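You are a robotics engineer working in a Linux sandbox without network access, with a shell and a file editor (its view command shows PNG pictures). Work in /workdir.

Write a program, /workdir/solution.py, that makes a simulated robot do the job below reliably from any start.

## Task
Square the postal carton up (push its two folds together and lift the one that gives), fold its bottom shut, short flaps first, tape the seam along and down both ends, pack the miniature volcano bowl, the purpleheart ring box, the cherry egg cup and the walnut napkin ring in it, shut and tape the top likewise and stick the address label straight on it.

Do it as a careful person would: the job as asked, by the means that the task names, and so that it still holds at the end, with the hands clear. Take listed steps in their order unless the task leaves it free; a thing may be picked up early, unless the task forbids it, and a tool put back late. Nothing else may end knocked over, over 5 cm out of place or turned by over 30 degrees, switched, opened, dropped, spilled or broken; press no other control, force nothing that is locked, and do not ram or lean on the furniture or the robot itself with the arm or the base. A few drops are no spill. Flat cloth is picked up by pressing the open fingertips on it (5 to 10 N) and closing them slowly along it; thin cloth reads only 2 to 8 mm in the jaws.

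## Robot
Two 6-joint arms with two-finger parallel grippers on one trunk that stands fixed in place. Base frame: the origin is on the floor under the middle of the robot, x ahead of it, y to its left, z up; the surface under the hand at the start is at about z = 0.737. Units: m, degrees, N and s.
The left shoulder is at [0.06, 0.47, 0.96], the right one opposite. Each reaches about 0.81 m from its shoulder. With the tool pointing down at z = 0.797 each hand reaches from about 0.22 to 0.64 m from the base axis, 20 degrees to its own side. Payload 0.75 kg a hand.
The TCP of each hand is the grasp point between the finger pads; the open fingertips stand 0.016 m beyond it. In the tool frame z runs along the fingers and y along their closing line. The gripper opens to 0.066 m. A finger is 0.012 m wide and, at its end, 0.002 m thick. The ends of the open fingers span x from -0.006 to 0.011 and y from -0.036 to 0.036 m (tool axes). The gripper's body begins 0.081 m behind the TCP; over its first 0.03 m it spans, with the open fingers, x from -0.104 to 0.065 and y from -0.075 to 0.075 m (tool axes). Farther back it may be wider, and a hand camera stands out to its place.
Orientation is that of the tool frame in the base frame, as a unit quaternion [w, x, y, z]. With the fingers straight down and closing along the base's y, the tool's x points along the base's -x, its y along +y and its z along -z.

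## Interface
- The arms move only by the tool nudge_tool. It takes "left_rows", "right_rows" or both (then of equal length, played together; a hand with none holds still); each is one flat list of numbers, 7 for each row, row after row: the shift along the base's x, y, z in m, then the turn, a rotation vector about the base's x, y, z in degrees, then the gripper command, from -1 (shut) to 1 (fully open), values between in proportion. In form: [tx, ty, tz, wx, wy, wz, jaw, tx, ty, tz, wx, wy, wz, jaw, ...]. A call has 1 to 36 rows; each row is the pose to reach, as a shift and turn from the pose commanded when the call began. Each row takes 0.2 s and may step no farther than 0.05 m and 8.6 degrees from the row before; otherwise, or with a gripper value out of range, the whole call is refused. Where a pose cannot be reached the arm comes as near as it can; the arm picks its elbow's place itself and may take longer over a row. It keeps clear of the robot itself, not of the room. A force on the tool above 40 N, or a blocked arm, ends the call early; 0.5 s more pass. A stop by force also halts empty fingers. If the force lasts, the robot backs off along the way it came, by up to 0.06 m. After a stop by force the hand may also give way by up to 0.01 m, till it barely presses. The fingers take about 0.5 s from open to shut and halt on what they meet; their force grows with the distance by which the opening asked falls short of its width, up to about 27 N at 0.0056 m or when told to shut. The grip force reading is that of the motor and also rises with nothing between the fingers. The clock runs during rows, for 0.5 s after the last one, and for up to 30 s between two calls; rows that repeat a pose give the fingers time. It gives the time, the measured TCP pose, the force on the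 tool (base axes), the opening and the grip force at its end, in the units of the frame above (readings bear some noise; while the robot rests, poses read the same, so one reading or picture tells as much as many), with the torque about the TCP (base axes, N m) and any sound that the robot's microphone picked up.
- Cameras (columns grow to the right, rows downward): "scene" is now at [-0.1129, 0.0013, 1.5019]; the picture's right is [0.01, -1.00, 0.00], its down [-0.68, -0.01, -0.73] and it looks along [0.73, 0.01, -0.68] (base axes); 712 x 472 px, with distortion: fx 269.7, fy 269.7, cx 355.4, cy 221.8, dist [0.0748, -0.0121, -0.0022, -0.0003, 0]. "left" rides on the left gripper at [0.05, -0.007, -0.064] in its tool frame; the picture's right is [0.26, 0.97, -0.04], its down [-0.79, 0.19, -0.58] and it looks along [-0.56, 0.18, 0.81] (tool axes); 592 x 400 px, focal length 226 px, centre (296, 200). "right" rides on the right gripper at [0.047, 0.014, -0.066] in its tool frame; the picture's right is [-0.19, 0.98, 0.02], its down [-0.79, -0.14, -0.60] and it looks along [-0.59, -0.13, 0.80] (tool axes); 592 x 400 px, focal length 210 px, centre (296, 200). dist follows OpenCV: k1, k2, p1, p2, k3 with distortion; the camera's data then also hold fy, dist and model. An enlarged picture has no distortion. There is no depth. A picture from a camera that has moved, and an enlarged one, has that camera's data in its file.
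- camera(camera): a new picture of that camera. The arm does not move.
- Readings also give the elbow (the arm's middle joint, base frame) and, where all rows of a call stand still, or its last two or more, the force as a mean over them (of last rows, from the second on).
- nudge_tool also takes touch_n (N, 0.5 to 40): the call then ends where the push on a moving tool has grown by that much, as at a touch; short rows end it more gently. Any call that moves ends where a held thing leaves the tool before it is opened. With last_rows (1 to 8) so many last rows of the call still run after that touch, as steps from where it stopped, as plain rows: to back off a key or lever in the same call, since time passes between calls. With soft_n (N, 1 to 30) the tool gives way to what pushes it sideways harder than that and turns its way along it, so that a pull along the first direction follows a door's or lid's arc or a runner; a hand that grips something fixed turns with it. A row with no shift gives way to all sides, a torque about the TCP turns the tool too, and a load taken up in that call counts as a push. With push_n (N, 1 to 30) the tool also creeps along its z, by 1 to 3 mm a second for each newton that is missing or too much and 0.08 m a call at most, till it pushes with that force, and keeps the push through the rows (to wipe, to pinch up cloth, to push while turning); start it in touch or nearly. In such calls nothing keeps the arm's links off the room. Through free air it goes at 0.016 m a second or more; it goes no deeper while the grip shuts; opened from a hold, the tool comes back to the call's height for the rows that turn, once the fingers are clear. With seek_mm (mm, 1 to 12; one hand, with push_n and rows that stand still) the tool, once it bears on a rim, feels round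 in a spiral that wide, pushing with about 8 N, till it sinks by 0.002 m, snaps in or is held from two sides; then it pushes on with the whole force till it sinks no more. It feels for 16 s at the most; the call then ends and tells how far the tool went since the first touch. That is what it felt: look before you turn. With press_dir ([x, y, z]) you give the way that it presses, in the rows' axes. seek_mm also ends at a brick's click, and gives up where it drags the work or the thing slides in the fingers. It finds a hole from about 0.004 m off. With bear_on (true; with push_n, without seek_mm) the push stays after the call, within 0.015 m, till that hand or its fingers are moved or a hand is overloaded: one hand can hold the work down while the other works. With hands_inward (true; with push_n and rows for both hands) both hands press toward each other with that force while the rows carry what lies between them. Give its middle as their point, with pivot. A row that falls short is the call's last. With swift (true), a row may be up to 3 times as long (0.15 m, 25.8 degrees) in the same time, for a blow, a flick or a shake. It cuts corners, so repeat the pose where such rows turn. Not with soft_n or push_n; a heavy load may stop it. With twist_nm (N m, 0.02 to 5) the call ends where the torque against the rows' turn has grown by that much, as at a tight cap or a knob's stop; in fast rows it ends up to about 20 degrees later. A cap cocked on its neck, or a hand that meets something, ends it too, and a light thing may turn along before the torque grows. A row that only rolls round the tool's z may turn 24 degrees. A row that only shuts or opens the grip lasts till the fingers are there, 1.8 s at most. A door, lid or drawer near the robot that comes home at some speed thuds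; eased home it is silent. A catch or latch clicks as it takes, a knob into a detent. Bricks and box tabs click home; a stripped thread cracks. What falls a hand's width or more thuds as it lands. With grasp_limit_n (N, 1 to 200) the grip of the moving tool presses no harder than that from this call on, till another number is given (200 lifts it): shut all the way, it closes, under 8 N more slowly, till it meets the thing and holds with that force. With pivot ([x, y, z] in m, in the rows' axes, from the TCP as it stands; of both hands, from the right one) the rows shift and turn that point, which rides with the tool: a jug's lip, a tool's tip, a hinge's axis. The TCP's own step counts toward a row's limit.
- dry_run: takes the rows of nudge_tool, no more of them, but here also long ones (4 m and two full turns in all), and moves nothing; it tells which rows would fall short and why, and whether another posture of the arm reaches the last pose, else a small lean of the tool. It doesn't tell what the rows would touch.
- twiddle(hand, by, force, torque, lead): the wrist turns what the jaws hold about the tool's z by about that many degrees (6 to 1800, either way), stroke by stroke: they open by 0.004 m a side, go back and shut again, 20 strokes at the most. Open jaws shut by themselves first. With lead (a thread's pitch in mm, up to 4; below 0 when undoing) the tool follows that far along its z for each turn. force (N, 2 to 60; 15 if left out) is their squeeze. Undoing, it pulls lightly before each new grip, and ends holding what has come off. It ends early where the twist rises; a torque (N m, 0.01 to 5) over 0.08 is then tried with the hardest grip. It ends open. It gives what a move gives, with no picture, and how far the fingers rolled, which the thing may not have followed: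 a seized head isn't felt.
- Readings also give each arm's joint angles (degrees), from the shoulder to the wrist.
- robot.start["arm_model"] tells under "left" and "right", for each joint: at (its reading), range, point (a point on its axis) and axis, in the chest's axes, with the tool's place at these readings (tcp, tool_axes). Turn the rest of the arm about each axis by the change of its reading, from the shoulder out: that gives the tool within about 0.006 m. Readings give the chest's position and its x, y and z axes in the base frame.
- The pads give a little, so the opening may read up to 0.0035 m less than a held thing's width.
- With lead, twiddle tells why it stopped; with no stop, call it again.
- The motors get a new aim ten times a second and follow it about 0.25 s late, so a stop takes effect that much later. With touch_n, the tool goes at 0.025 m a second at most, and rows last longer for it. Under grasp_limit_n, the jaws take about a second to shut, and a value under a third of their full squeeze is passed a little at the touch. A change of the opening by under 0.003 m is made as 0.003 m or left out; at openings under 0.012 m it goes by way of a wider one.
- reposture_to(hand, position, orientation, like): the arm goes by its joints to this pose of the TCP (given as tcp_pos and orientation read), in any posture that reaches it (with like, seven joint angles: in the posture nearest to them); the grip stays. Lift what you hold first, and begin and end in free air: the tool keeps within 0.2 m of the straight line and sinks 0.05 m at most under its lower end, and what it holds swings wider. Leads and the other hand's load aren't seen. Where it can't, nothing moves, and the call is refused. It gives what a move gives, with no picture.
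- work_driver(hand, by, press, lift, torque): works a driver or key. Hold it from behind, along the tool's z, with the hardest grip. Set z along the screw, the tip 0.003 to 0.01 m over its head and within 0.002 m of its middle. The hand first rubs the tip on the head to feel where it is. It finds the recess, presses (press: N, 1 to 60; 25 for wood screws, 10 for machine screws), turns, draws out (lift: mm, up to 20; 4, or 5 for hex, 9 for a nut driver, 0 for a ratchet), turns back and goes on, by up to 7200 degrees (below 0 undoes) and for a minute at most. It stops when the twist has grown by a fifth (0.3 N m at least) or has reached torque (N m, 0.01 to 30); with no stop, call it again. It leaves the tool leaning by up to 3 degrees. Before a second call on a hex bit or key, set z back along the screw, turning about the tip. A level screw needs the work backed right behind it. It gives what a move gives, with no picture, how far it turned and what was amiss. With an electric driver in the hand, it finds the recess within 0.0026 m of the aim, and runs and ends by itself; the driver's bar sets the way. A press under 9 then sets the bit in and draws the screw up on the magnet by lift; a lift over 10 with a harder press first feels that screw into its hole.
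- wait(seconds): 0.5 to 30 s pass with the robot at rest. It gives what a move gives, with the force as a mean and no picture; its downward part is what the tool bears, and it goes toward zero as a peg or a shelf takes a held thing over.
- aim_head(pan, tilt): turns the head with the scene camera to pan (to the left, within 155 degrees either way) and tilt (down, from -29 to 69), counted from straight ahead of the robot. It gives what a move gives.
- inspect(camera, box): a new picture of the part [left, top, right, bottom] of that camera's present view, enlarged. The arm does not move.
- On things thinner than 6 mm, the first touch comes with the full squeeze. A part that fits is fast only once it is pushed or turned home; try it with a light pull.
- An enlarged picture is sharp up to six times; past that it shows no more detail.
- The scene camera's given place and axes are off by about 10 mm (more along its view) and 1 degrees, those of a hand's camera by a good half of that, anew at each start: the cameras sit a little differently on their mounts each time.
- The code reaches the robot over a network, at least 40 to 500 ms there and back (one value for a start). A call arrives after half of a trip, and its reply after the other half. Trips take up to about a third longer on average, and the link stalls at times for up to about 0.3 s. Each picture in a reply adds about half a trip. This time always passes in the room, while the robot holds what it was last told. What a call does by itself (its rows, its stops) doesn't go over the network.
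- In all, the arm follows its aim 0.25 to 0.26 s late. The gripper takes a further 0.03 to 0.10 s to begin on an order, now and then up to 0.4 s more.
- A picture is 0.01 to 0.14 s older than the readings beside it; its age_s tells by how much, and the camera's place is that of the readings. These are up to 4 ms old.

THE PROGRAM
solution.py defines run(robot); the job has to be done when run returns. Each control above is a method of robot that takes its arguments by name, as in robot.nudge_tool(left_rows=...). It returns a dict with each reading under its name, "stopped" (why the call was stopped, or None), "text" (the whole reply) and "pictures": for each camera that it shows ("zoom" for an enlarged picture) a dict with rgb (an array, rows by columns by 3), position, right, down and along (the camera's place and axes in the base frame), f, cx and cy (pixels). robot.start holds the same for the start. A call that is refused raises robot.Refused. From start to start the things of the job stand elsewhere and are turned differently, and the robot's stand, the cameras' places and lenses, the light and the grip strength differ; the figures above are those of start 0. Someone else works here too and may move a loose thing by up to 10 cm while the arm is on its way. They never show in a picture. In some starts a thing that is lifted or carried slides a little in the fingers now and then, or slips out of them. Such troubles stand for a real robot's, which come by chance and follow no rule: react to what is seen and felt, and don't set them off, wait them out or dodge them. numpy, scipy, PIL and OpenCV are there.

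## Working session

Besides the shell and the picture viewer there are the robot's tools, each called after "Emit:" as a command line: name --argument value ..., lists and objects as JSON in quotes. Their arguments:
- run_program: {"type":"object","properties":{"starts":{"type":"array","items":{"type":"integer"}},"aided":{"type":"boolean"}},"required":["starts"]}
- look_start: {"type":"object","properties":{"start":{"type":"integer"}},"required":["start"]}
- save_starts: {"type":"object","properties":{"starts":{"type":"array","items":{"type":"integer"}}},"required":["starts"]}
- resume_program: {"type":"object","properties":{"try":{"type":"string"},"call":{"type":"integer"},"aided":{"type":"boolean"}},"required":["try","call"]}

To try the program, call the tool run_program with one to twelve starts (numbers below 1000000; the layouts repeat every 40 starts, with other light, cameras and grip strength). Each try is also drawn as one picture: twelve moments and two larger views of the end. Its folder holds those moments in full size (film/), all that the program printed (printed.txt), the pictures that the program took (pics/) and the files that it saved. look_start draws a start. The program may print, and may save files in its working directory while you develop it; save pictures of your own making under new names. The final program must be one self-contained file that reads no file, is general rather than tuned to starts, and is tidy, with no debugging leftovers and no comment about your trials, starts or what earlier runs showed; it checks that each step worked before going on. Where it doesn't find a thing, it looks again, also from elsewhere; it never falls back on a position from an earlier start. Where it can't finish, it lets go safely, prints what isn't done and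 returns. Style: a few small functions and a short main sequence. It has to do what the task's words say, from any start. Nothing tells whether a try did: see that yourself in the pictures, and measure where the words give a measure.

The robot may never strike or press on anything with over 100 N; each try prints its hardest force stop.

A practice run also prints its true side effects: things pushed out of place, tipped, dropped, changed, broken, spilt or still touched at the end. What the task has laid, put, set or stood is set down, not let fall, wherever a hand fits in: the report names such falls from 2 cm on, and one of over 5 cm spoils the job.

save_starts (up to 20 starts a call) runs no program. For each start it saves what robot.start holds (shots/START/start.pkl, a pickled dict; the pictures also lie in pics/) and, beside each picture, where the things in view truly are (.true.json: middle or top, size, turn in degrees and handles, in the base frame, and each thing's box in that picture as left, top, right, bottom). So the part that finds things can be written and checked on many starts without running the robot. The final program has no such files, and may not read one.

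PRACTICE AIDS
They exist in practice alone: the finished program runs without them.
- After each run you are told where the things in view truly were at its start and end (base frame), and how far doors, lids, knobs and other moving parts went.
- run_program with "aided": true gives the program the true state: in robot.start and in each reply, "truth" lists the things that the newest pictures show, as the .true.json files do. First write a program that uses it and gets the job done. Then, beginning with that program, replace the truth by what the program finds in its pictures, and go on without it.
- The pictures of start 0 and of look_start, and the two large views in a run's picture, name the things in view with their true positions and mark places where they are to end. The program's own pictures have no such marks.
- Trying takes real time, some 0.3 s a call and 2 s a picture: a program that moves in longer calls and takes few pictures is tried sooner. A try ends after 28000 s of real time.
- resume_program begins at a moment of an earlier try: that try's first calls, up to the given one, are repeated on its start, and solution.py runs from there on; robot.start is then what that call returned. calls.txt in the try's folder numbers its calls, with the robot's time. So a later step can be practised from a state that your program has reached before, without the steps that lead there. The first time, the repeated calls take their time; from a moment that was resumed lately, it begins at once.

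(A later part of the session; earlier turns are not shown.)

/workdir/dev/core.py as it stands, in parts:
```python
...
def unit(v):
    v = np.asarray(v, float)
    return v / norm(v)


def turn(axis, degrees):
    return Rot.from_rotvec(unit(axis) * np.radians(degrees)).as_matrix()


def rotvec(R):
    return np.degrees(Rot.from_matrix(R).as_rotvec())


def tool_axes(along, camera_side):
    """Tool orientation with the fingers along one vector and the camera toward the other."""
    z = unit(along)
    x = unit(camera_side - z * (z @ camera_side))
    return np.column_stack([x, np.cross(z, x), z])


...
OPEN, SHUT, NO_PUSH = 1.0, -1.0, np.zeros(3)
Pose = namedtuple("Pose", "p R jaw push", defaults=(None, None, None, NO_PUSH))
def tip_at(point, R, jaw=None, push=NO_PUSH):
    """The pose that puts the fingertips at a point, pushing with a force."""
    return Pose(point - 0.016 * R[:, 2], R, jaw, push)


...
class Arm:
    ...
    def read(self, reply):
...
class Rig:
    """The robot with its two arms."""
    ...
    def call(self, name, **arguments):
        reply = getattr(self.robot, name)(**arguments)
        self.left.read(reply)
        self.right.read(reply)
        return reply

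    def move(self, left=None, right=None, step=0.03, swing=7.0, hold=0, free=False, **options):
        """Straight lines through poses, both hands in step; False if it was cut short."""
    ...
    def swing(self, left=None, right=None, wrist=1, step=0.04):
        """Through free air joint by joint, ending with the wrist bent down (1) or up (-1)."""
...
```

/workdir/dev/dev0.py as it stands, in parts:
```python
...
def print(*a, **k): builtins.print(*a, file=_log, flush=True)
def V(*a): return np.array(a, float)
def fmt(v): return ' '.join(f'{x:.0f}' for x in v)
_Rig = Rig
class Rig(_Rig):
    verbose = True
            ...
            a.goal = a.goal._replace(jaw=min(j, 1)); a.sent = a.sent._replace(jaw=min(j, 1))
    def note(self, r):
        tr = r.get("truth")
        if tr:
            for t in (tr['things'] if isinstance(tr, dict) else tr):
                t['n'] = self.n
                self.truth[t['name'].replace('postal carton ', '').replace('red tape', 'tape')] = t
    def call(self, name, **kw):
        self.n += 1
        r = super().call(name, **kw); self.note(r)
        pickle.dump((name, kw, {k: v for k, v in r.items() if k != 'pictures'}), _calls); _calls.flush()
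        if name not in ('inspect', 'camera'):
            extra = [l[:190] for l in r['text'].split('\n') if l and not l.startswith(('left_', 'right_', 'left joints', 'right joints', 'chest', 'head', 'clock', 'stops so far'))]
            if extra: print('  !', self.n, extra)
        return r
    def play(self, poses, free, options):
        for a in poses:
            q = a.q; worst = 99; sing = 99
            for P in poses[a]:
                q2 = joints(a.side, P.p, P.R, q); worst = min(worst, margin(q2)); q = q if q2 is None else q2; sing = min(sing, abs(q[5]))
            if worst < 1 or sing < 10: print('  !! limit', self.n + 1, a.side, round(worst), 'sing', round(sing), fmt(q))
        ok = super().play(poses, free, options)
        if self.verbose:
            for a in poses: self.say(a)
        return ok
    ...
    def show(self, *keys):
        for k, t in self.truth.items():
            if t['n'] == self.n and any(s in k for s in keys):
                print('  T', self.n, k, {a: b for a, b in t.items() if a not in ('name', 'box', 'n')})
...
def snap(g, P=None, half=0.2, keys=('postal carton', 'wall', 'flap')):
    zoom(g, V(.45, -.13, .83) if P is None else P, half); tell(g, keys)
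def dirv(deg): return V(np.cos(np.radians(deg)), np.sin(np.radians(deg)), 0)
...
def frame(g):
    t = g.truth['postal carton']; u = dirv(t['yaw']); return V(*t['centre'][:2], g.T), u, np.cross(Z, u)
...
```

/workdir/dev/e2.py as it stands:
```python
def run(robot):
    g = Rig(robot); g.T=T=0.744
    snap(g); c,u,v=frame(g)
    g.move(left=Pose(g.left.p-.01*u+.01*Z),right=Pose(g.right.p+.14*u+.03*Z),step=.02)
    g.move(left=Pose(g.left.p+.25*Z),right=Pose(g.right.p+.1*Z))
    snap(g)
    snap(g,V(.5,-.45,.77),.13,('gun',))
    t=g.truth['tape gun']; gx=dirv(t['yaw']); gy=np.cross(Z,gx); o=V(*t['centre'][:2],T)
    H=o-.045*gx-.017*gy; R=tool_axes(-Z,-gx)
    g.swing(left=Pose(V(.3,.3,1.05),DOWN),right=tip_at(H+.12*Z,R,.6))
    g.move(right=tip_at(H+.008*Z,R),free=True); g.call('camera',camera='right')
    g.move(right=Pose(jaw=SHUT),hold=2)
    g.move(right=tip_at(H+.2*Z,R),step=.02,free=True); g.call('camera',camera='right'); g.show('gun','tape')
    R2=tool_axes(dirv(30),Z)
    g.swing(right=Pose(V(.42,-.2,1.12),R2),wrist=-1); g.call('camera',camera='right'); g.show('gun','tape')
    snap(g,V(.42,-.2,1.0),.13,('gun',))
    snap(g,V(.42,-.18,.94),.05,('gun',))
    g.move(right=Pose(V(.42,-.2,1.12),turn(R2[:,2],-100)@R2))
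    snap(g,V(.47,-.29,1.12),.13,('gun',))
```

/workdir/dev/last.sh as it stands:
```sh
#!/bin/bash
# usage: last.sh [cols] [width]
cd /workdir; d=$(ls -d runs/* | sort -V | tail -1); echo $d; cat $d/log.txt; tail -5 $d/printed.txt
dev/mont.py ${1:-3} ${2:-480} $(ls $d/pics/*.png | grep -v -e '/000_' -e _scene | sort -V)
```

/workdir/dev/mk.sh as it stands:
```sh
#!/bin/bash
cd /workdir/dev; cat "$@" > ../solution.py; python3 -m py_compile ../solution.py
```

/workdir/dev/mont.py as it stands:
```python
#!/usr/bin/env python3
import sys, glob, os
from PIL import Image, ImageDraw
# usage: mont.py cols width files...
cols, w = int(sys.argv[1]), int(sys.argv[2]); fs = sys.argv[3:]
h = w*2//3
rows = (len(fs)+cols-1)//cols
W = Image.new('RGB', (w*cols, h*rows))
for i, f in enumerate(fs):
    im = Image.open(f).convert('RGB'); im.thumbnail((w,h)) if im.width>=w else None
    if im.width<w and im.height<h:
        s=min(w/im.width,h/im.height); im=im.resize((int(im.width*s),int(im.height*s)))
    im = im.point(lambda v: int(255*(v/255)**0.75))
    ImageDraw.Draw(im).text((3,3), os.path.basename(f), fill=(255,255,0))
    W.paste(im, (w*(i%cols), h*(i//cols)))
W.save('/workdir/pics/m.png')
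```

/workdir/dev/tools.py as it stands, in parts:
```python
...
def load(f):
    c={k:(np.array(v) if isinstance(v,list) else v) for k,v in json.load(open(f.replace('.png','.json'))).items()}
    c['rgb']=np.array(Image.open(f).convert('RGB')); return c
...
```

View /workdir/pics/m.png

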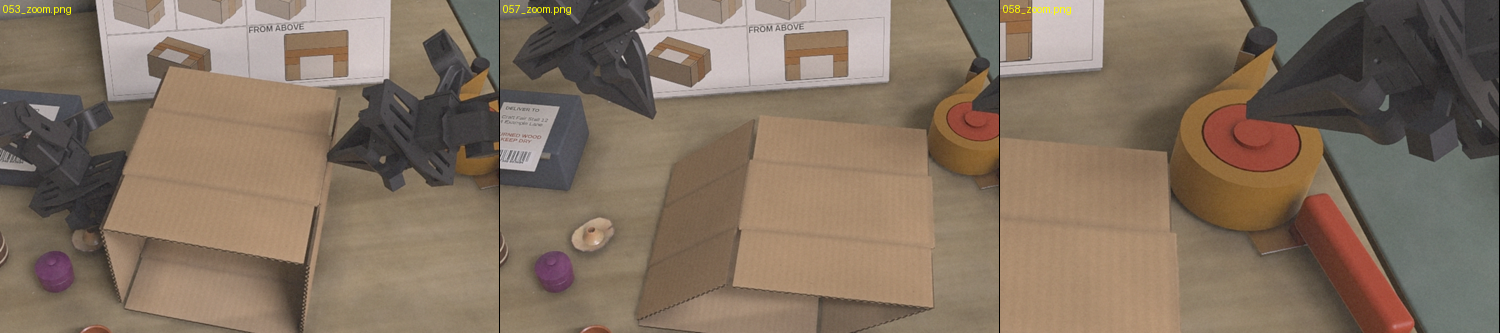

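```bash
cd /workdir/dev
python3 - <<'E'
s=open('dev0.py').read()
s=s.replace('''    def note(self, r):''','''        if STATE: self.__dict__.update(_Un(io.BytesIO(STATE)).load()); self.note(robot.start)
    def dump(self):
        b = io.BytesIO(); _Pk(b).dump({k: v for k, v in self.__dict__.items() if k not in ('robot', 'cam', 'verbose')})
        pickle.dump((self.n, b.getvalue()), _states); _states.flush()
    def note(self, r):''').replace('''        self.n += 1
''','''        self.dump(); self.n += 1
''').replace('''        if name not in ('inspect', 'camera'):''','''        self.dump()
        if name not in ('inspect', 'camera'):''').replace('''        if self.verbose:''','''        self.dump()
        if self.verbose:''').replace('''_Rig = Rig
''','''import io
STATE = None; _states = open('states.pkl', 'wb')
class _Pk(pickle.Pickler):
    def persistent_id(self, o):
        return o.__name__ if isinstance(o, type) and globals().get(o.__name__) is o else None
class _Un(pickle.Unpickler):
    def persistent_load(self, k): return globals()[k]
_Rig = Rig
''')
open('dev0.py','w').write(s)
E
cat > res.py <<'E'
#!/usr/bin/env python3
import sys,pickle,glob
d=glob.glob(f'/workdir/runs/{sys.argv[1]}*')[0]; f=open(d+'/states.pkl','rb'); S={}
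while True:
    try: n,b=pickle.load(f); S[n]=b
    except EOFError: break
n=int(sys.argv[2]) if len(sys.argv)>2 else max(S)
open('/workdir/dev/st.py','w').write(f'\nSTATE={S[n]!r}\n'); print(d,n)
E
chmod +x res.py
sed -i "s/t=g.truth\['tape gun'\]/t=dict(centre=[.492,-.449],yaw=5)/" e2.py; sed -i '3,7d' e2.py; sed -i "3i\    g.call('aim_head', pan=-10, tilt=52)" e2.py
./mk.sh core.py dev0.py e2.py;  python3 mock.py 18; grep 'r tip' /tmp/log.txt
```

```text
  !! limit 8 right 16 sing 0 42 -13 0 132 24 -31 159
mock done
[2] r tip 449 -470 864 err 0 0 0 rot 0 0 0 F -1 -0 -0 gap 52.8 q 0 14 107 0 59 -5
[3] r tip 449 -470 752 err 0 0 0 rot 0 0 -0 F -1 -0 -0 gap 52.8 q 0 28 112 -0 40 -5
[5] r tip 449 -470 752 err 0 0 0 rot 0 0 -0 F -1 -0 -0 gap 4.0 q 0 28 112 -0 40 -5
[6] r tip 449 -470 944 err 0 0 0 rot 0 0 -0 F -1 -0 -0 gap 4.0 q 0 8 99 0 73 -5
[9] r tip 434 -192 1120 err 0 0 0 rot 0 -0 0 F -1 -0 -0 gap 4.0 q 42 -13 132 24 -31 159
[14] r tip 434 -192 1120 err 0 0 0 rot 0 0 -0 F -1 -0 -0 gap 4.0 q 42 -13 132 24 -31 59
```

Emit:
run_program --starts '[18]' --aided true

```text
start 18: the program ran to its end; ended at 24 s after 15 calls; force stops 0; side effects: pk gun is still touched; picture: runs/023_start18/film.png
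truly, at the start (base frame, m): postal carton middle [0.412, -0.072, 0.746], turned -111.0 degrees; miniature volcano bowl middle [0.454, 0.081, 0.755], turned 130.0 degrees; postal carton inside top [0.37, -0.057, 0.822], turned -111.0 degrees; purpleheart ring box middle [0.403, 0.127, 0.764], turned -103.0 degrees; cherry egg cup middle [0.287, 0.081, 0.763], turned 120.0 degrees; walnut napkin ring middle [0.451, 0.211, 0.761], turned -16.0 degrees; address label middle [0.581, 0.16, 0.819], turned -106.0 degrees; postal carton back bottom flap middle [0.276, -0.181, 0.755], turned to 0.0 degrees (shut 90.0, open 0.0); postal carton back wall middle [0.359, -0.213, 0.755], turned to 178.0 degrees (shut 90.0, open 0.0); postal carton front bottom flap middle [0.329, -0.041, 0.746], turned to 0.0 degrees (shut 90.0, open 0.0); postal carton left bottom flap middle [0.343, -0.014, 0.752], turned to 0.0 degrees (shut 90.0, open 0.0); postal carton left wall middle [0.423, -0.044, 0.752], turned to 2.0 degrees (shut 90.0, open 0.0); jaw screw middle [0.369, 0.294, 0.778], turned -169.0 degrees; postal carton back top flap middle [0.442, -0.244, 0.755], turned to 0.0 degrees (shut 90.0, open 0.0); postal carton front top flap middle [0.495, -0.104, 0.746], turned to 0.0 degrees (shut 90.0, open 0.0); jaw screw middle [0.414, 0.303, 0.778], turned -169.0 degrees
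truly, at the end (base frame, m): postal carton middle [0.412, -0.072, 0.746], turned -111.0 degrees; miniature volcano bowl middle [0.454, 0.081, 0.755], turned 130.0 degrees; postal carton inside top [0.37, -0.057, 0.822], turned -111.0 degrees; purpleheart ring box middle [0.403, 0.127, 0.764], turned -103.0 degrees; cherry egg cup middle [0.287, 0.081, 0.763], turned 120.0 degrees; walnut napkin ring middle [0.451, 0.211, 0.761], turned -16.0 degrees; address label middle [0.581, 0.16, 0.819], turned -106.0 degrees; red tape gun middle [0.465, -0.229, 1.134], turned -23.0 degrees; jaw screw middle [0.369, 0.294, 0.778], turned -169.0 degrees; jaw screw middle [0.414, 0.303, 0.778], turned -169.0 degrees; screw rack middle [0.459, 0.312, 0.762], turned -79.0 degrees; red hex key middle [0.557, 0.332, 0.801], turned -79.0 degrees; postal carton back top flap middle [0.442, -0.244, 0.755], turned to 0.0 degrees (shut 90.0, open 0.0); postal carton back wall middle [0.359, -0.213, 0.755], turned to 178.0 degrees (shut 90.0, open 0.0); dovetail jaw middle [0.291, 0.53, 0.757], turned -14.0 degrees; postal carton back bottom flap middle [0.276, -0.181, 0.755], turned to 0.0 degrees (shut 90.0, open 0.0)
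truly, parts that move: postal carton back bottom flap turns from 90 (shut) to 0 (open) degrees: 0 at the start, 0 to 0 on the way, 0 at the end; postal carton back wall turns from 90 (shut) to 0 (open) degrees: 178 at the start, 178 to 178 on the way, 178 at the end; postal carton front bottom flap turns from 90 (shut) to 0 (open) degrees: 0 at the start, 0 to 0 on the way, 0 at the end; postal carton left bottom flap turns from 90 (shut) to 0 (open) degrees: 0 at the start, 0 to 0 on the way, 0 at the end; postal carton left wall turns from 90 (shut) to 0 (open) degrees: 2 at the start, 2 to 2 on the way, 2 at the end; postal carton back top flap turns from 90 (shut) to 0 (open) degrees: 0 at the start, 0 to 0 on the way, 0 at the end; postal carton front top flap turns from 90 (shut) to 0 (open) degrees: 0 at the start, 0 to 0 on the way, 0 at the end; postal carton right top flap turns from 90 (shut) to 0 (open) degrees: -0 at the start, -0 to -0 on the way, -0 at the end
```

```bash
cd /workdir; dev/last.sh 3 520 | cut -c1-250
```

```text
runs/023_start18
[2] l tip 300 299 1034 err 0 -1 0 rot -0 0 0 F 4 -3 2 gap 66.0 q 35 -12 105 0 87 35
[2] r tip 449 -470 864 err 0 -0 -1 rot -0 0 -1 F 5 1 -1 gap 53.0 q 0 15 107 -0 59 -4
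[3] r tip 449 -471 751 err 0 -1 -1 rot -0 0 1 F 1 1 2 gap 53.0 q 0 28 111 -0 40 -5
[5] r tip 449 -471 750 err 0 -1 -2 rot 0 -0 0 F 2 0 6 gap 21.7 q -0 28 111 0 40 -6
[6] r tip 446 -471 937 err -3 -1 -7 rot 0 1 1 F -0 0 -8 gap 21.7 q -0 9 99 0 73 -6
  T 7 tape gun {'centre': [0.487, -0.447, 0.927], 'size': [0.307, 0.125, 0.058], 'yaw': 8.0, 'tilt': 39, 'foot_top_z': [0.806, 1.047], 'handles': [[0.417, -0.474, 0.985]]}
  !! limit 8 right 16 sing 0 42 -13 0 132 24 -31 159
[9] r tip 432 -194 1113 err -2 -2 -6 rot -0 1 0 F 4 4 -3 gap 21.7 q 42 -13 133 24 -31 160
  T 10 tape gun {'centre': [0.453, -0.211, 1.065], 'size': [0.307, 0.125, 0.058], 'yaw': 29.0, 'tilt': 125, 'foot_top_z': [0.922, 1.208], 'handles': [[0.398, -0.222, 1.142]]}
  T 12 tape gun [0.454, -0.211, 1.067] yaw 29.0 tilt 125
  T 13 tape gun [0.454, -0.211, 1.067] yaw 29.0 tilt 125
[14] r tip 431 -193 1113 err -3 -1 -7 rot 1 2 0 F 0 1 -6 gap 21.7 q 42 -13 133 25 -31 60
  T 15 tape gun [0.465, -0.229, 1.134] yaw -23.0 tilt 83
```

View /workdir/pics/m.png

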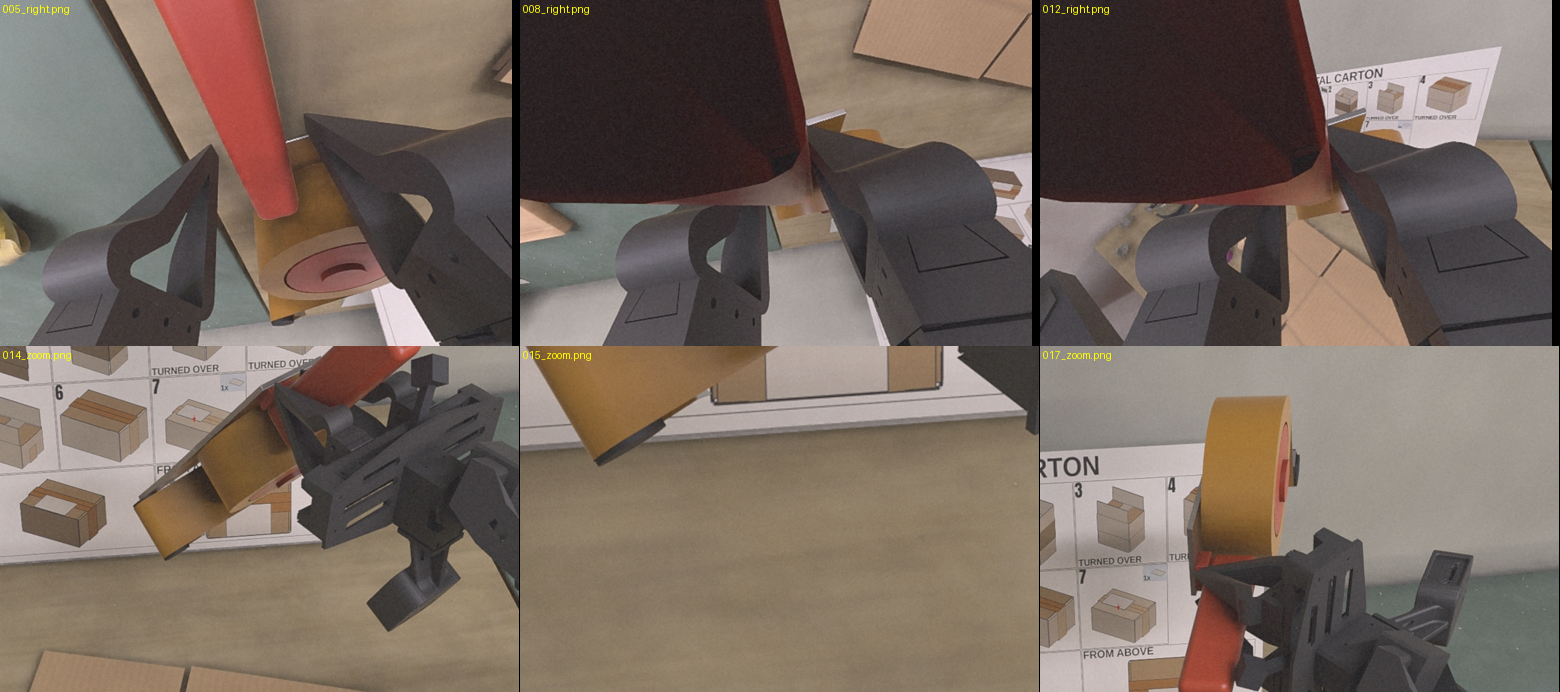

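```bash
cd /workdir/dev; cat >> dev0.py <<'E'
def gun_true(g, guess):
    """true gun frame (origin bbox centre)"""
    from scipy.optimize import least_squares
    t = g.truth['tape gun']; c = V(*t['centre']); h = V(*t['handles'][0]) - c
    def res(w):
        R = Rot.from_rotvec(w).as_matrix() @ guess
        return np.r_[(R @ V(-.093, -.018, 0) - h) / .0006, (np.degrees(np.arccos(np.clip(R[2, 2], -1, 1))) - t['tilt']) / .4, (np.abs(R[2]) @ V(.307, .125, .058) - np.diff(t['foot_top_z'])) / .0008, w * 2]
    return c, Rot.from_rotvec(least_squares(res, np.zeros(3) + 1e-3).x).as_matrix() @ guess
E
./res.py 023 15; cat > e2.py <<'E'
ROLLER=V(.141,-.05,0)
def gun_axes(d,phi):
    x=-Z*np.cos(np.radians(phi))+d*np.sin(np.radians(phi)); z=np.cross(Z,d)
    return np.column_stack([x,np.cross(z,x),z])
def measure(g):
    a=g.right; g.call('camera',camera='right')
    if g.truth['tape gun']['n']!=g.n: print('no gun'); return
    c,G=gun_true(g,a.R@g.G); g.G=a.R.T@G; g.o=a.R.T@(c+G@ROLLER-a.p)
    print('  gun roller',fmt((c+G@ROLLER)*1000),'x',G[:,0],'z',G[:,2],'in tool',fmt(g.o*1000),fmt(rotvec(g.G@np.diag([-1,1,-1.]))))
def gun(g,P,d,phi,push=NO_PUSH):
    R=gun_axes(d,phi)@g.G.T; return Pose(P-R@g.o,R,None,push)
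def run(robot):
    g = Rig(robot); T=g.T
    g.G=turn(Y,36)@np.diag([-1,1,-1.]); measure(g)
    d=dirv(100); P=V(.5,-.27,T+.013+.012)
    g.move(right=gun(g,P+.15*Z,d,-45),free=True); measure(g)
    snap(g,P+.17*Z,.045,())
    g.move(right=gun(g,P+.03*Z,d,-45),free=True); measure(g)
E
./mk.sh core.py dev0.py st.py e2.py;  python3 mock.py 023_start18 15; grep -e 'r tip' -e gun /tmp/log.txt | head -3
```

```text
/workdir/runs/023_start18 15
  !! limit 21 right -99 sing 73 44 57 0 27 145 -99 61
mock done
  gun roller 596 -293 1100 x [ 0.912  -0.3953  0.1096] z [-0.407  -0.9053  0.1218] in tool -165 -35 110 1 36 -0
[17] r tip 502 -160 1078 err 0 0 0 rot 0 -0 0 F 0 1 -6 gap 4.0 q 56 19 82 112 -71 43
  gun roller 588 -291 1074 x [ 0.9137 -0.3999 -0.0731] z [-0.387  -0.9107  0.1448] in tool -46 98 129 19 84 -52
```

```bash
cd /workdir/dev; sed -n '1,11p' e2.py > gun0.py; cat > e2.py <<'E'
def run(robot):
    g = Rig(robot); T=g.T
    g.G=turn(Y,36)@np.diag([-1,1,-1.]); measure(g)
    d=dirv(115); P=V(.44,-.27,T+.013+.012)
    g.swing(right=gun(g,P+.15*Z,d,-45),wrist=-1)
    snap(g,P+.16*Z,.04,())
    g.move(right=gun(g,P+.03*Z,d,-45),free=True); measure(g)
    g.move(right=gun(g,P,d,-45,-6*Z),step=.01)
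    snap(g,P,.05,()); measure(g)
    g.move(right=gun(g,P+.12*d,d,-45,-6*Z),step=.01); measure(g); g.show('tape','carton')
    snap(g,P+.08*d,.07)
    g.move(right=gun(g,P+.12*d,d,0,-6*Z),step=.01); measure(g)
    snap(g,P+.08*d,.07)
    g.move(right=gun(g,P+.12*d,d,25,-6*Z),step=.01); measure(g)
    snap(g,P+.08*d,.07)
E
./mk.sh core.py dev0.py st.py gun0.py e2.py
```

```text
(no output)
```

Emit:
resume_program --try "023_start18" --call 15 --aided true

```text
start 18: the program ran to its end; ended at 44 s after 18 calls; force stops 0; side effects: pk gun is still touched; picture: runs/024_start18/film.png
truly, at the start (base frame, m): postal carton middle [0.412, -0.072, 0.746], turned -111.0 degrees; miniature volcano bowl middle [0.454, 0.081, 0.755], turned 130.0 degrees; postal carton inside top [0.37, -0.057, 0.822], turned -111.0 degrees; purpleheart ring box middle [0.403, 0.127, 0.764], turned -103.0 degrees; cherry egg cup middle [0.287, 0.081, 0.763], turned 120.0 degrees; walnut napkin ring middle [0.451, 0.211, 0.761], turned -16.0 degrees; address label middle [0.581, 0.16, 0.819], turned -106.0 degrees; postal carton back bottom flap middle [0.276, -0.181, 0.755], turned to 0.0 degrees (shut 90.0, open 0.0); postal carton back wall middle [0.359, -0.213, 0.755], turned to 178.0 degrees (shut 90.0, open 0.0); postal carton front bottom flap middle [0.329, -0.041, 0.746], turned to 0.0 degrees (shut 90.0, open 0.0); postal carton left bottom flap middle [0.343, -0.014, 0.752], turned to 0.0 degrees (shut 90.0, open 0.0); postal carton left wall middle [0.423, -0.044, 0.752], turned to 2.0 degrees (shut 90.0, open 0.0); jaw screw middle [0.369, 0.294, 0.778], turned -169.0 degrees; postal carton back top flap middle [0.442, -0.244, 0.755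], turned to 0.0 degrees (shut 90.0, open 0.0); postal carton front top flap middle [0.495, -0.104, 0.746], turned to 0.0 degrees (shut 90.0, open 0.0); jaw screw middle [0.414, 0.303, 0.778], turned -169.0 degrees
truly, at the end (base frame, m): postal carton middle [0.412, -0.072, 0.746], turned -111.0 degrees; miniature volcano bowl middle [0.454, 0.081, 0.755], turned 130.0 degrees; postal carton inside top [0.37, -0.057, 0.822], turned -111.0 degrees; purpleheart ring box middle [0.403, 0.127, 0.764], turned -103.0 degrees; cherry egg cup middle [0.287, 0.081, 0.763], turned 120.0 degrees; walnut napkin ring middle [0.451, 0.211, 0.761], turned -16.0 degrees; address label middle [0.581, 0.16, 0.819], turned -106.0 degrees; red tape gun middle [0.423, -0.233, 0.895], turned 115.0 degrees; postal carton back top flap middle [0.442, -0.244, 0.754], turned to 0.4 degrees (shut 90.0, open 0.0); postal carton back wall middle [0.359, -0.213, 0.755], turned to 178.0 degrees (shut 90.0, open 0.0); postal carton front top flap middle [0.495, -0.104, 0.746], turned to 0.0 degrees (shut 90.0, open 0.0); postal carton back bottom flap middle [0.276, -0.181, 0.755], turned to 0.0 degrees (shut 90.0, open 0.0); postal carton left top flap middle [0.502, -0.074, 0.752], turned to 0.0 degrees (shut 90.0, open 0.0); postal carton left wall middle [0.423, -0.044, 0.752], turned to 2.0 degrees (shut 90.0, open 0.0); jaw screw middle [0.369, 0.294, 0.778], turned -169.0 degrees; postal carton front bottom flap middle [0.329, -0.041, 0.746], turned to 0.0 degrees (shut 90.0, open 0.0)
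truly, parts that move: postal carton back bottom flap turns from 90 (shut) to 0 (open) degrees: 0 at the start, 0 to 0 on the way, 0 at the end; postal carton back wall turns from 90 (shut) to 0 (open) degrees: 178 at the start, 178 to 178 on the way, 178 at the end; postal carton front bottom flap turns from 90 (shut) to 0 (open) degrees: 0 at the start, 0 to 0 on the way, 0 at the end; postal carton left bottom flap turns from 90 (shut) to 0 (open) degrees: 0 at the start, 0 to 0 on the way, 0 at the end; postal carton left wall turns from 90 (shut) to 0 (open) degrees: 2 at the start, 2 to 2 on the way, 2 at the end; postal carton back top flap turns from 90 (shut) to 0 (open) degrees: 0 at the start, 0 to 0.4 on the way, 0.4 at the end; postal carton front top flap turns from 90 (shut) to 0 (open) degrees: 0 at the start, 0 to 0 on the way, 0 at the end; postal carton left top flap turns from 90 (shut) to 0 (open) degrees: 0 at the start, 0 to 0 on the way, 0 at the end
```

```bash
cd /workdir; d=$(ls -d runs/* | sort -V | tail -1); cut -c1-200 $d/log.txt; dev/mont.py 3 520 $(ls $d/pics/*zoom.png | tail -5)
```

```text
  gun roller 596 -293 1100 x [ 0.912  -0.3953  0.1096] z [-0.407  -0.9053  0.1218] in tool -165 -35 110 1 36 -0
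[17] r tip 411 -163 1074 err -2 -0 -4 rot 1 1 -0 F -3 -6 -6 gap 21.7 q 64 2 107 108 -62 49
  T 19 
[20] r tip 412 -161 957 err -1 2 -1 rot 1 0 -0 F -0 1 -2 gap 21.7 q 64 13 117 95 -57 74
  gun roller 441 -267 799 x [ 0.287  -0.6368 -0.7156] z [-0.9117 -0.4109  0.    ] in tool -164 -32 111 1 36 -1
[22] r tip 409 -164 921 err -0 -1 -4 rot -1 0 0 F 0 0 3 gap 21.7 q 64 17 120 91 -57 80
  T 23 
  gun roller 439 -275 766 x [ 0.2964 -0.6534 -0.6966] z [-0.9056 -0.4239  0.0122] in tool -165 -32 111 1 36 -0
[25] r tip 360 -56 923 err 0 -2 -3 rot -1 0 -0 F -1 -7 1 gap 21.7 q 76 29 98 104 -68 71
  gun roller 390 -167 770 x [ 0.2982 -0.6596 -0.6899] z [-0.9045 -0.4262  0.0165] in tool -164 -32 111 1 36 -1
  T 26 postal carton {'centre': [0.412, -0.072, 0.746], 'size': [0.21, 0.101, 0.004], 'yaw': -111.0, 'tilt': 0, 'foot_top_z': [0.744, 0.747]}
  T 26 tape gun {'centre': [0.363, -0.105, 0.903], 'size': [0.307, 0.125, 0.058], 'yaw': -66.0, 'tilt': 89, 'foot_top_z': [0.751, 1.054], 'handles': [[0.33, -0.033, 0.954]]}
  T 27 bbf:0 btf:0 bw:178 fbf:-0 ftf:0 lbf:0 ltf:0 lw:2 postal carton [0.412, -0.072, 0.746] yaw -111.0 tilt 0
[28] r tip 420 -186 954 err 1 -2 -4 rot -1 -0 0 F 4 4 -2 gap 21.7 q 47 -1 128 93 -19 100
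  gun roller 390 -170 769 x [-0.0099 -0.021  -0.9997] z [-0.897  -0.4417  0.0181] in tool -162 -28 106 2 35 -1
  T 30 bbf:0 btf:0 bw:178 fbf:-0 ftf:0 ltf:0 lw:2 postal carton [0.412, -0.072, 0.746] yaw -111.0 tilt 0
  !! limit 31 right 8 sing 7 23 1 0 136 -46 -20 -114
  ! 31 ['right hand out of reach, approached as far as the arm can: row 5 (row 5: joint 6 at its end (1 is at the shoulder); short by 0.006 m and 1.0 degrees)']
[31] r tip 435 -215 941 err 0 0 0 rot 0 0 0 F 0 1 4 gap 21.7 q 36 -2 133 22 -8 176
  gun roller 387 -160 770 x [-0.1034  0.2098 -0.9723] z [-0.897 -0.442 -0.   ] in tool -162 -29 103 3 35 -1
  T 33 bbf:0 btf:0 bw:178 fbf:-0 ftf:0 ltf:0 lw:2 postal carton [0.412, -0.072, 0.746] yaw -111.0 tilt 0
```

View /workdir/pics/m.png

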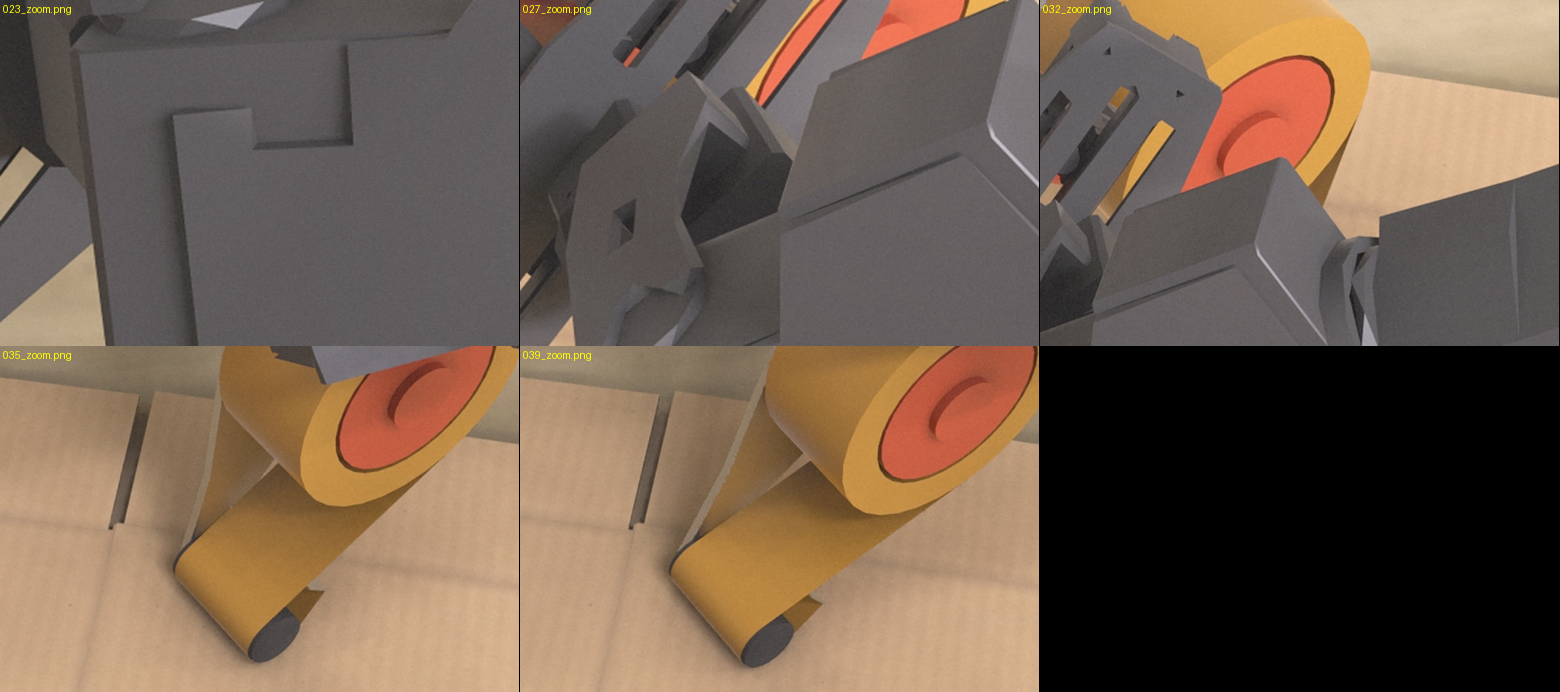

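```bash
cd /workdir/dev; ./res.py 024 21; cat > e2.py <<'E'
def run(robot):
    g = Rig(robot); T=g.T
    d=dirv(115); P=V(.42,-.27,T+.013+.012)
    g.swing(left=Pose(V(.50,.03,.86),tool_axes(V(-.2,-1,-.0),Z)))
    g.move(right=gun(g,P,d,-45),step=.01)
    g.move(right=gun(g,P,d,-45,-15*Z),step=.01); measure(g)
    g.move(right=gun(g,P+.09*d,d,-45,-15*Z),step=.01); measure(g); g.show('tape')
    g.call('camera',camera='left')
    g.move(right=gun(g,P+.09*d,d,-10,-15*Z),step=.01); measure(g)
    snap(g,P+.06*d,.07)
    g.move(right=gun(g,P+.16*d,d,-10,-15*Z),step=.01); measure(g)
    snap(g,P+.1*d,.07)
    g.call('camera',camera='left')
E
./mk.sh core.py dev0.py st.py gun0.py e2.py; python3 mock.py 023_start18 15; grep 'l tip' /tmp/log.txt
cat > last.sh <<'E'
#!/bin/bash
# usage: last.sh [cols] [width] [count] [pattern]
cd /workdir; d=$(ls -d runs/* | sort -V | tail -1); echo $d; cut -c1-220 $d/log.txt; tail -5 $d/printed.txt
dev/mont.py ${1:-3} ${2:-480} $(ls $d/pics/*.png | grep -v -e '/000_' -e _scene | grep -E "${4:-.}" | sort -V | tail -${3:-12})
E
```

```text
/workdir/runs/024_start18 21
  !! limit 26 right -99 sing 60 76 68 0 25 143 -91 82
  !! limit 29 right -99 sing 91 76 68 0 25 143 -91 82
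  !! limit 33 right -99 sing 91 76 68 0 25 143 -91 82
mock done
[22] l tip 497 14 860 err 0 0 0 rot -0 -0 -0 F 3 -3 2 gap 66.0 q 27 64 62 99 77 53
```

Emit:
resume_program --try "024_start18" --call 21 --aided true

```text
start 18: the program ran to its end; ended at 50 s after 15 calls; force stops 1, the hardest at 48 N; side effects: pk gun is still touched; pk label is still touched; picture: runs/025_start18/film.png
truly, at the start (base frame, m): postal carton middle [0.412, -0.072, 0.746], turned -111.0 degrees; miniature volcano bowl middle [0.454, 0.081, 0.755], turned 130.0 degrees; postal carton inside top [0.37, -0.057, 0.822], turned -111.0 degrees; purpleheart ring box middle [0.403, 0.127, 0.764], turned -103.0 degrees; cherry egg cup middle [0.287, 0.081, 0.763], turned 120.0 degrees; walnut napkin ring middle [0.451, 0.211, 0.761], turned -16.0 degrees; address label middle [0.581, 0.16, 0.819], turned -106.0 degrees; postal carton back bottom flap middle [0.276, -0.181, 0.755], turned to 0.0 degrees (shut 90.0, open 0.0); postal carton back wall middle [0.359, -0.213, 0.755], turned to 178.0 degrees (shut 90.0, open 0.0); postal carton front bottom flap middle [0.329, -0.041, 0.746], turned to 0.0 degrees (shut 90.0, open 0.0); postal carton left bottom flap middle [0.343, -0.014, 0.752], turned to 0.0 degrees (shut 90.0, open 0.0); postal carton left wall middle [0.423, -0.044, 0.752], turned to 2.0 degrees (shut 90.0, open 0.0); jaw screw middle [0.369, 0.294, 0.778], turned -169.0 degrees; postal carton back top flap middle [0.442, -0.244, 0.755], turned to 0.0 degrees (shut 90.0, open 0.0); postal carton front top flap middle [0.495, -0.104, 0.746], turned to 0.0 degrees (shut 90.0, open 0.0); jaw screw middle [0.414, 0.303, 0.778], turned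 -169.0 degrees
truly, at the end (base frame, m): postal carton middle [0.412, -0.073, 0.749], turned -111.0 degrees; miniature volcano bowl middle [0.454, 0.081, 0.755], turned 130.0 degrees; postal carton inside top [0.369, -0.059, 0.826], turned -111.0 degrees; purpleheart ring box middle [0.403, 0.127, 0.764], turned -103.0 degrees; cherry egg cup middle [0.287, 0.081, 0.763], turned 120.0 degrees; walnut napkin ring middle [0.451, 0.211, 0.761], turned -16.0 degrees; address label middle [0.581, 0.16, 0.819], turned -106.0 degrees; red tape gun middle [0.341, -0.165, 0.906], turned -130.0 degrees; postal carton left wall middle [0.422, -0.045, 0.757], turned to 2.0 degrees (shut 90.0, open 0.0); postal carton left top flap middle [0.502, -0.075, 0.757], turned to 0.0 degrees (shut 90.0, open 0.0); postal carton back wall middle [0.359, -0.213, 0.753], turned to 178.0 degrees (shut 90.0, open 0.0); postal carton left bottom flap middle [0.343, -0.014, 0.757], turned to 0.0 degrees (shut 90.0, open 0.0); postal carton back bottom flap middle [0.275, -0.181, 0.753], turned to 0.4 degrees (shut 90.0, open 0.0); postal carton front bottom flap middle [0.329, -0.041, 0.749], turned to -0.0 degrees (shut 90.0, open 0.0); postal carton front top flap middle [0.495, -0.104, 0.749], turned to -0.0 degrees (shut 90.0, open 0.0); label feeder middle [0.606, 0.153, 0.781], turned -106.0 degrees
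truly, parts that move: postal carton back bottom flap turns from 90 (shut) to 0 (open) degrees: 0 at the start, 0 to 0.4 on the way, 0.4 at the end; postal carton back wall turns from 90 (shut) to 0 (open) degrees: 178 at the start, 178 to 178 on the way, 178 at the end; postal carton front bottom flap turns from 90 (shut) to 0 (open) degrees: 0 at the start, 0 to 0 on the way, -0 at the end; postal carton left bottom flap turns from 90 (shut) to 0 (open) degrees: 0 at the start, 0 to 0 on the way, 0 at the end; postal carton left wall turns from 90 (shut) to 0 (open) degrees: 2 at the start, 2 to 2 on the way, 2 at the end; postal carton back top flap turns from 90 (shut) to 0 (open) degrees: 0 at the start, 0 to 0.5 on the way, 0.4 at the end; postal carton front top flap turns from 90 (shut) to 0 (open) degrees: 0 at the start, 0 to 0 on the way, -0 at the end; postal carton left top flap turns from 90 (shut) to 0 (open) degrees: 0 at the start, 0 to 0 on the way, 0 at the end
```

```bash
cd /workdir; dev/last.sh 2 600 4 'zoom|left'
```

```text
runs/025_start18
  ! 22 ['stopped in row 16 (left hand): the force on the tool passed its limit at 48 N (the readings are from after the stop); the commanded pose is now the measured one']
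[22] l tip 485 19 929 err 0 0 0 rot 0 0 0 F 5 -3 5 gap 66.0 q 27 55 64 92 79 55
[23] r tip 392 -162 929 err 2 0 4 rot 0 -0 -0 F 0 2 1 gap 21.6 q 67 15 121 93 -59 81
[24] r tip 388 -165 915 err -1 -2 -10 rot -2 1 0 F 0 2 7 gap 22.0 q 67 17 122 93 -59 81
  gun roller 419 -291 766 x [ 0.2994 -0.7077 -0.6399] z [-0.9092 -0.4149  0.0335] in tool -171 -19 112 -1 35 -4
[26] r tip 351 -85 912 err 0 -7 -17 rot -2 2 -1 F 0 -7 3 gap 23.3 q 76 24 107 104 -64 76
  gun roller 360 -221 769 x [ 0.1952 -0.7584 -0.6218] z [-0.9103 -0.3761  0.173 ] in tool -181 -2 94 2 29 -10
  T 27 tape gun {'centre': [0.351, -0.141, 0.895], 'size': [0.307, 0.125, 0.058], 'yaw': -76.0, 'tilt': 80, 'foot_top_z': [0.747, 1.043], 'handles': [[0.326, -0.06, 0.94]]}
[29] r tip 395 -186 949 err -3 -6 -16 rot -1 2 -0 F 1 2 2 gap 21.8 q 54 -1 134 78 -30 121
  gun roller 317 -185 769 x [-0.2619 -0.1029 -0.9596] z [-0.9061 -0.316   0.2812] in tool -191 -31 45 -1 14 1
  T 32 bbf:0 btf:0 bw:178 ftf:0 lbf:0 ltf:0 lw:2 postal carton [0.412, -0.073, 0.749] yaw -111.0 tilt 2
[33] r tip 366 -117 941 err -1 -6 -22 rot -2 3 -0 F -1 -5 2 gap 21.8 q 67 11 132 62 -49 133
  gun roller 272 -175 774 x [-0.3248 -0.3796 -0.8663] z [-0.8266 -0.3312  0.455 ] in tool -192 -24 -38 1 -9 -1
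  T 35 bbf:0 bw:178 fbf:-0 ftf:-0 lbf:0 ltf:0 lw:2 postal carton [0.412, -0.073, 0.749] yaw -111.0 tilt 2
```

View /workdir/pics/m.png

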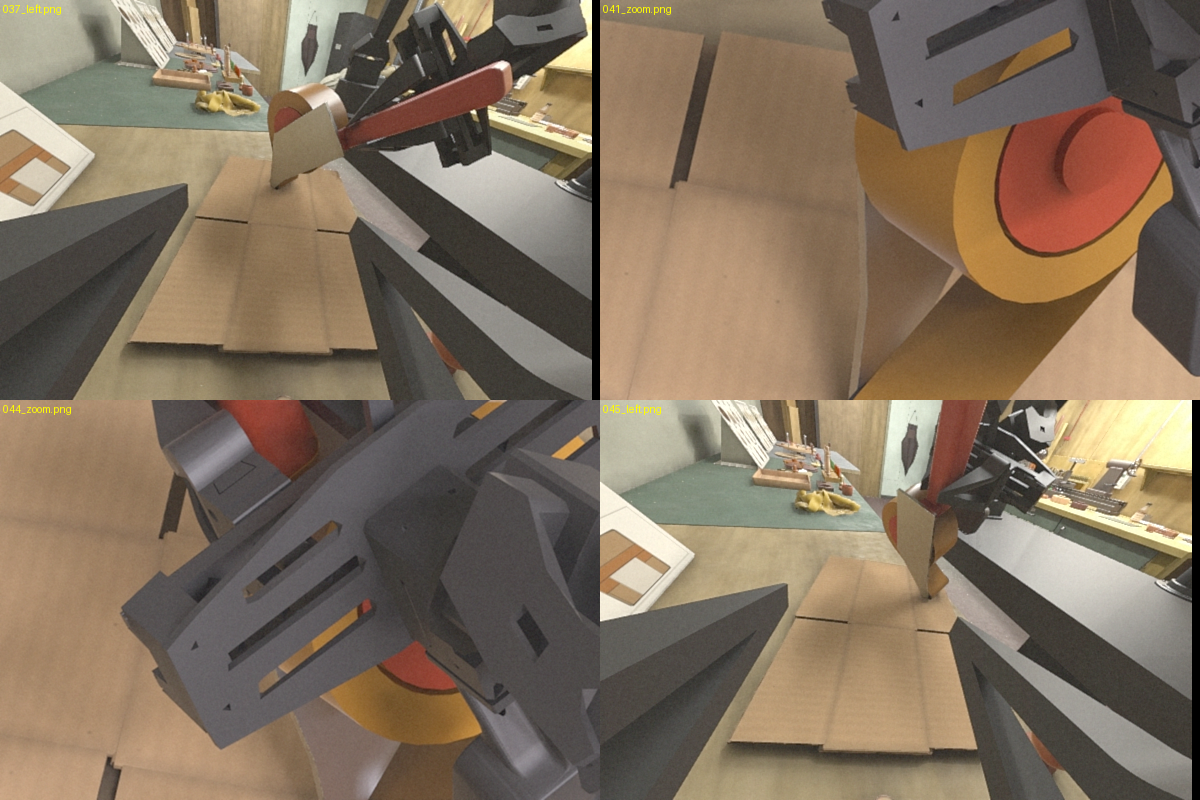

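```bash
cd /workdir/dev
cat > e2.py <<'E'
def folds(b,M,al,be,F,leans,off=-.015):
    u,v,w=M.T; a_,b_=np.radians([al,be])
    A=b+.21*(-np.cos(b_)*u+np.sin(b_)*w); C=b+.15*(np.cos(a_)*u+np.sin(a_)*w); d=unit(C-A)
    out=np.interp(al+be,[0,90,160],[0,.002,.005])
    ax=lambda s,l: tool_axes(s*u*np.sin(np.radians(l))-w*np.cos(np.radians(l)),v)
    return tip_at(A-out*d+off*v,ax(1,leans[0]),SHUT,F*d),tip_at(C+out*d+off*v,ax(-1,leans[1]),SHUT,-F*d)
def both(g,pairs,**k): return g.move(*map(list,zip(*pairs)),**k)
def moved(P,R,about,shift): return P._replace(p=about+shift+R@(P.p-about),R=R@P.R,push=R@P.push)
def run(robot):
    g = Rig(robot); g.T=T=g.truth['postal carton']['foot_top_z'][0]
    g.call('aim_head', pan=-10, tilt=52)
    c,u,v=frame(g); M=np.column_stack([u,v,Z]); b=c+.105*u+.004*Z
    L,R=folds(b,M,2,0,0,(36,32))
    up=lambda P,d: P._replace(p=P.p+d)
    g.swing(up(L,.12*Z-.01*u),up(R,.12*Z+.01*u))
    g.move(up(L,.03*Z-.01*u),up(R,.03*Z+.01*u),free=True)
    g.move(up(L,-.002*Z-.01*u),up(R,.01*u),step=.01)
    L,R=folds(b,M,2,0,5,(36,32)); both(g,[(L,R)],step=.005)
    both(g,[folds(b,M,14,0,9,(36,32)),folds(b,M,18,0,17,(36,32))],step=.008); snap(g)
    both(g,[folds(b,M,a,0,F,(36,l)) for a,F,l in((26,12,35),(36,8,40),(48,5,45),(60,4,50),(75,3,60))],step=.012); snap(g)
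    both(g,[folds(b,M,a,be,F,l) for a,be,F,l in((80,8,3,(42,65)),(85,18,3,(55,70)),(92,28,3.5,(70,80)))],step=.012); snap(g,V(.42,-.13,.9))
    both(g,[folds(b,M,a,be,F,l) for a,be,F,l in((100,38,4,(85,88)),(110,45,4,(90,90)))],step=.012); snap(g,V(.42,-.13,.9))
    print('AC',norm(g.left.tip-g.right.tip))
    L,R=folds(b+.06*Z,M,85,45.4,2.5,(90,90)); both(g,[(L,R)],step=.012); snap(g,V(.42,-.13,.9))
    m=(L.p+R.p)/2; aim=V(.42,-.13,m[2])
    both(g,[[moved(P,turn(u,-90*t),m,(aim-m)*t) for P in (L,R)] for t in np.linspace(0,1,7)[1:]],step=.012,swing=4); snap(g,V(.42,-.13,.9))
E
./mk.sh core.py dev0.py e2.py; python3 mock.py 18; grep ' tip' /tmp/log.txt | sed 's/err.*gap//'
```

```text
Traceback (most recent call last):
  File "/workdir/dev/mock.py", line 30, in <module>
    S['run'](Mock()); os.system("grep '!!' log.txt | cut -c1-150 | head -20; echo mock done")
    ~~~~~~~~^^^^^^^^
  File "<string>", line 326, in run
  File "<string>", line 184, in swing
Failed: a place is out of the left arm's reach
```

```bash
cd /workdir/dev; sed -i 's/np.radians(l)),v)/np.radians(l)),-v)/' e2.py; ./mk.sh core.py dev0.py e2.py; python3 mock.py 18; grep ' tip' /tmp/log.txt | sed 's/err.*gap//' | paste - - | tail -9
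```

```text
mock done
[3] l tip 439 41 778  4.0 q 36 50 71 43 57 -8	[3] r tip 303 -314 783  4.0 q 14 9 151 89 26 -49
[4] l tip 439 41 746  4.0 q 36 54 70 44 55 -11	[4] r tip 303 -314 753  4.0 q 14 17 151 105 27 -67
[5] l tip 436 31 748  4.0 q 37 54 69 44 54 -9	[5] r tip 307 -305 753  4.0 q 16 17 150 106 26 -66
[6] l tip 436 32 748  4.0 q 37 54 69 44 54 -10	[6] r tip 309 -298 794  4.0 q 17 7 149 83 25 -40
[9] l tip 436 33 747  4.0 q 37 54 69 44 54 -10	[9] r tip 346 -202 894  4.0 q 23 4 144 111 42 -55
[11] l tip 428 11 846  4.0 q 31 52 74 79 70 -32	[11] r tip 361 -163 899  4.0 q 26 20 142 133 67 -77
[13] l tip 415 -22 897  4.0 q 34 56 71 98 80 -38	[13] r tip 377 -121 889  4.0 q 32 33 134 142 79 -82
[15] l tip 415 -24 958  4.0 q 34 49 73 97 79 -32	[15] r tip 354 -180 957  4.0 q 22 13 146 131 76 -75
[17] l tip 450 -52 957  4.0 q 34 58 53 95 78 68	[17] r tip 390 -208 957  4.0 q 13 16 141 122 77 20
```

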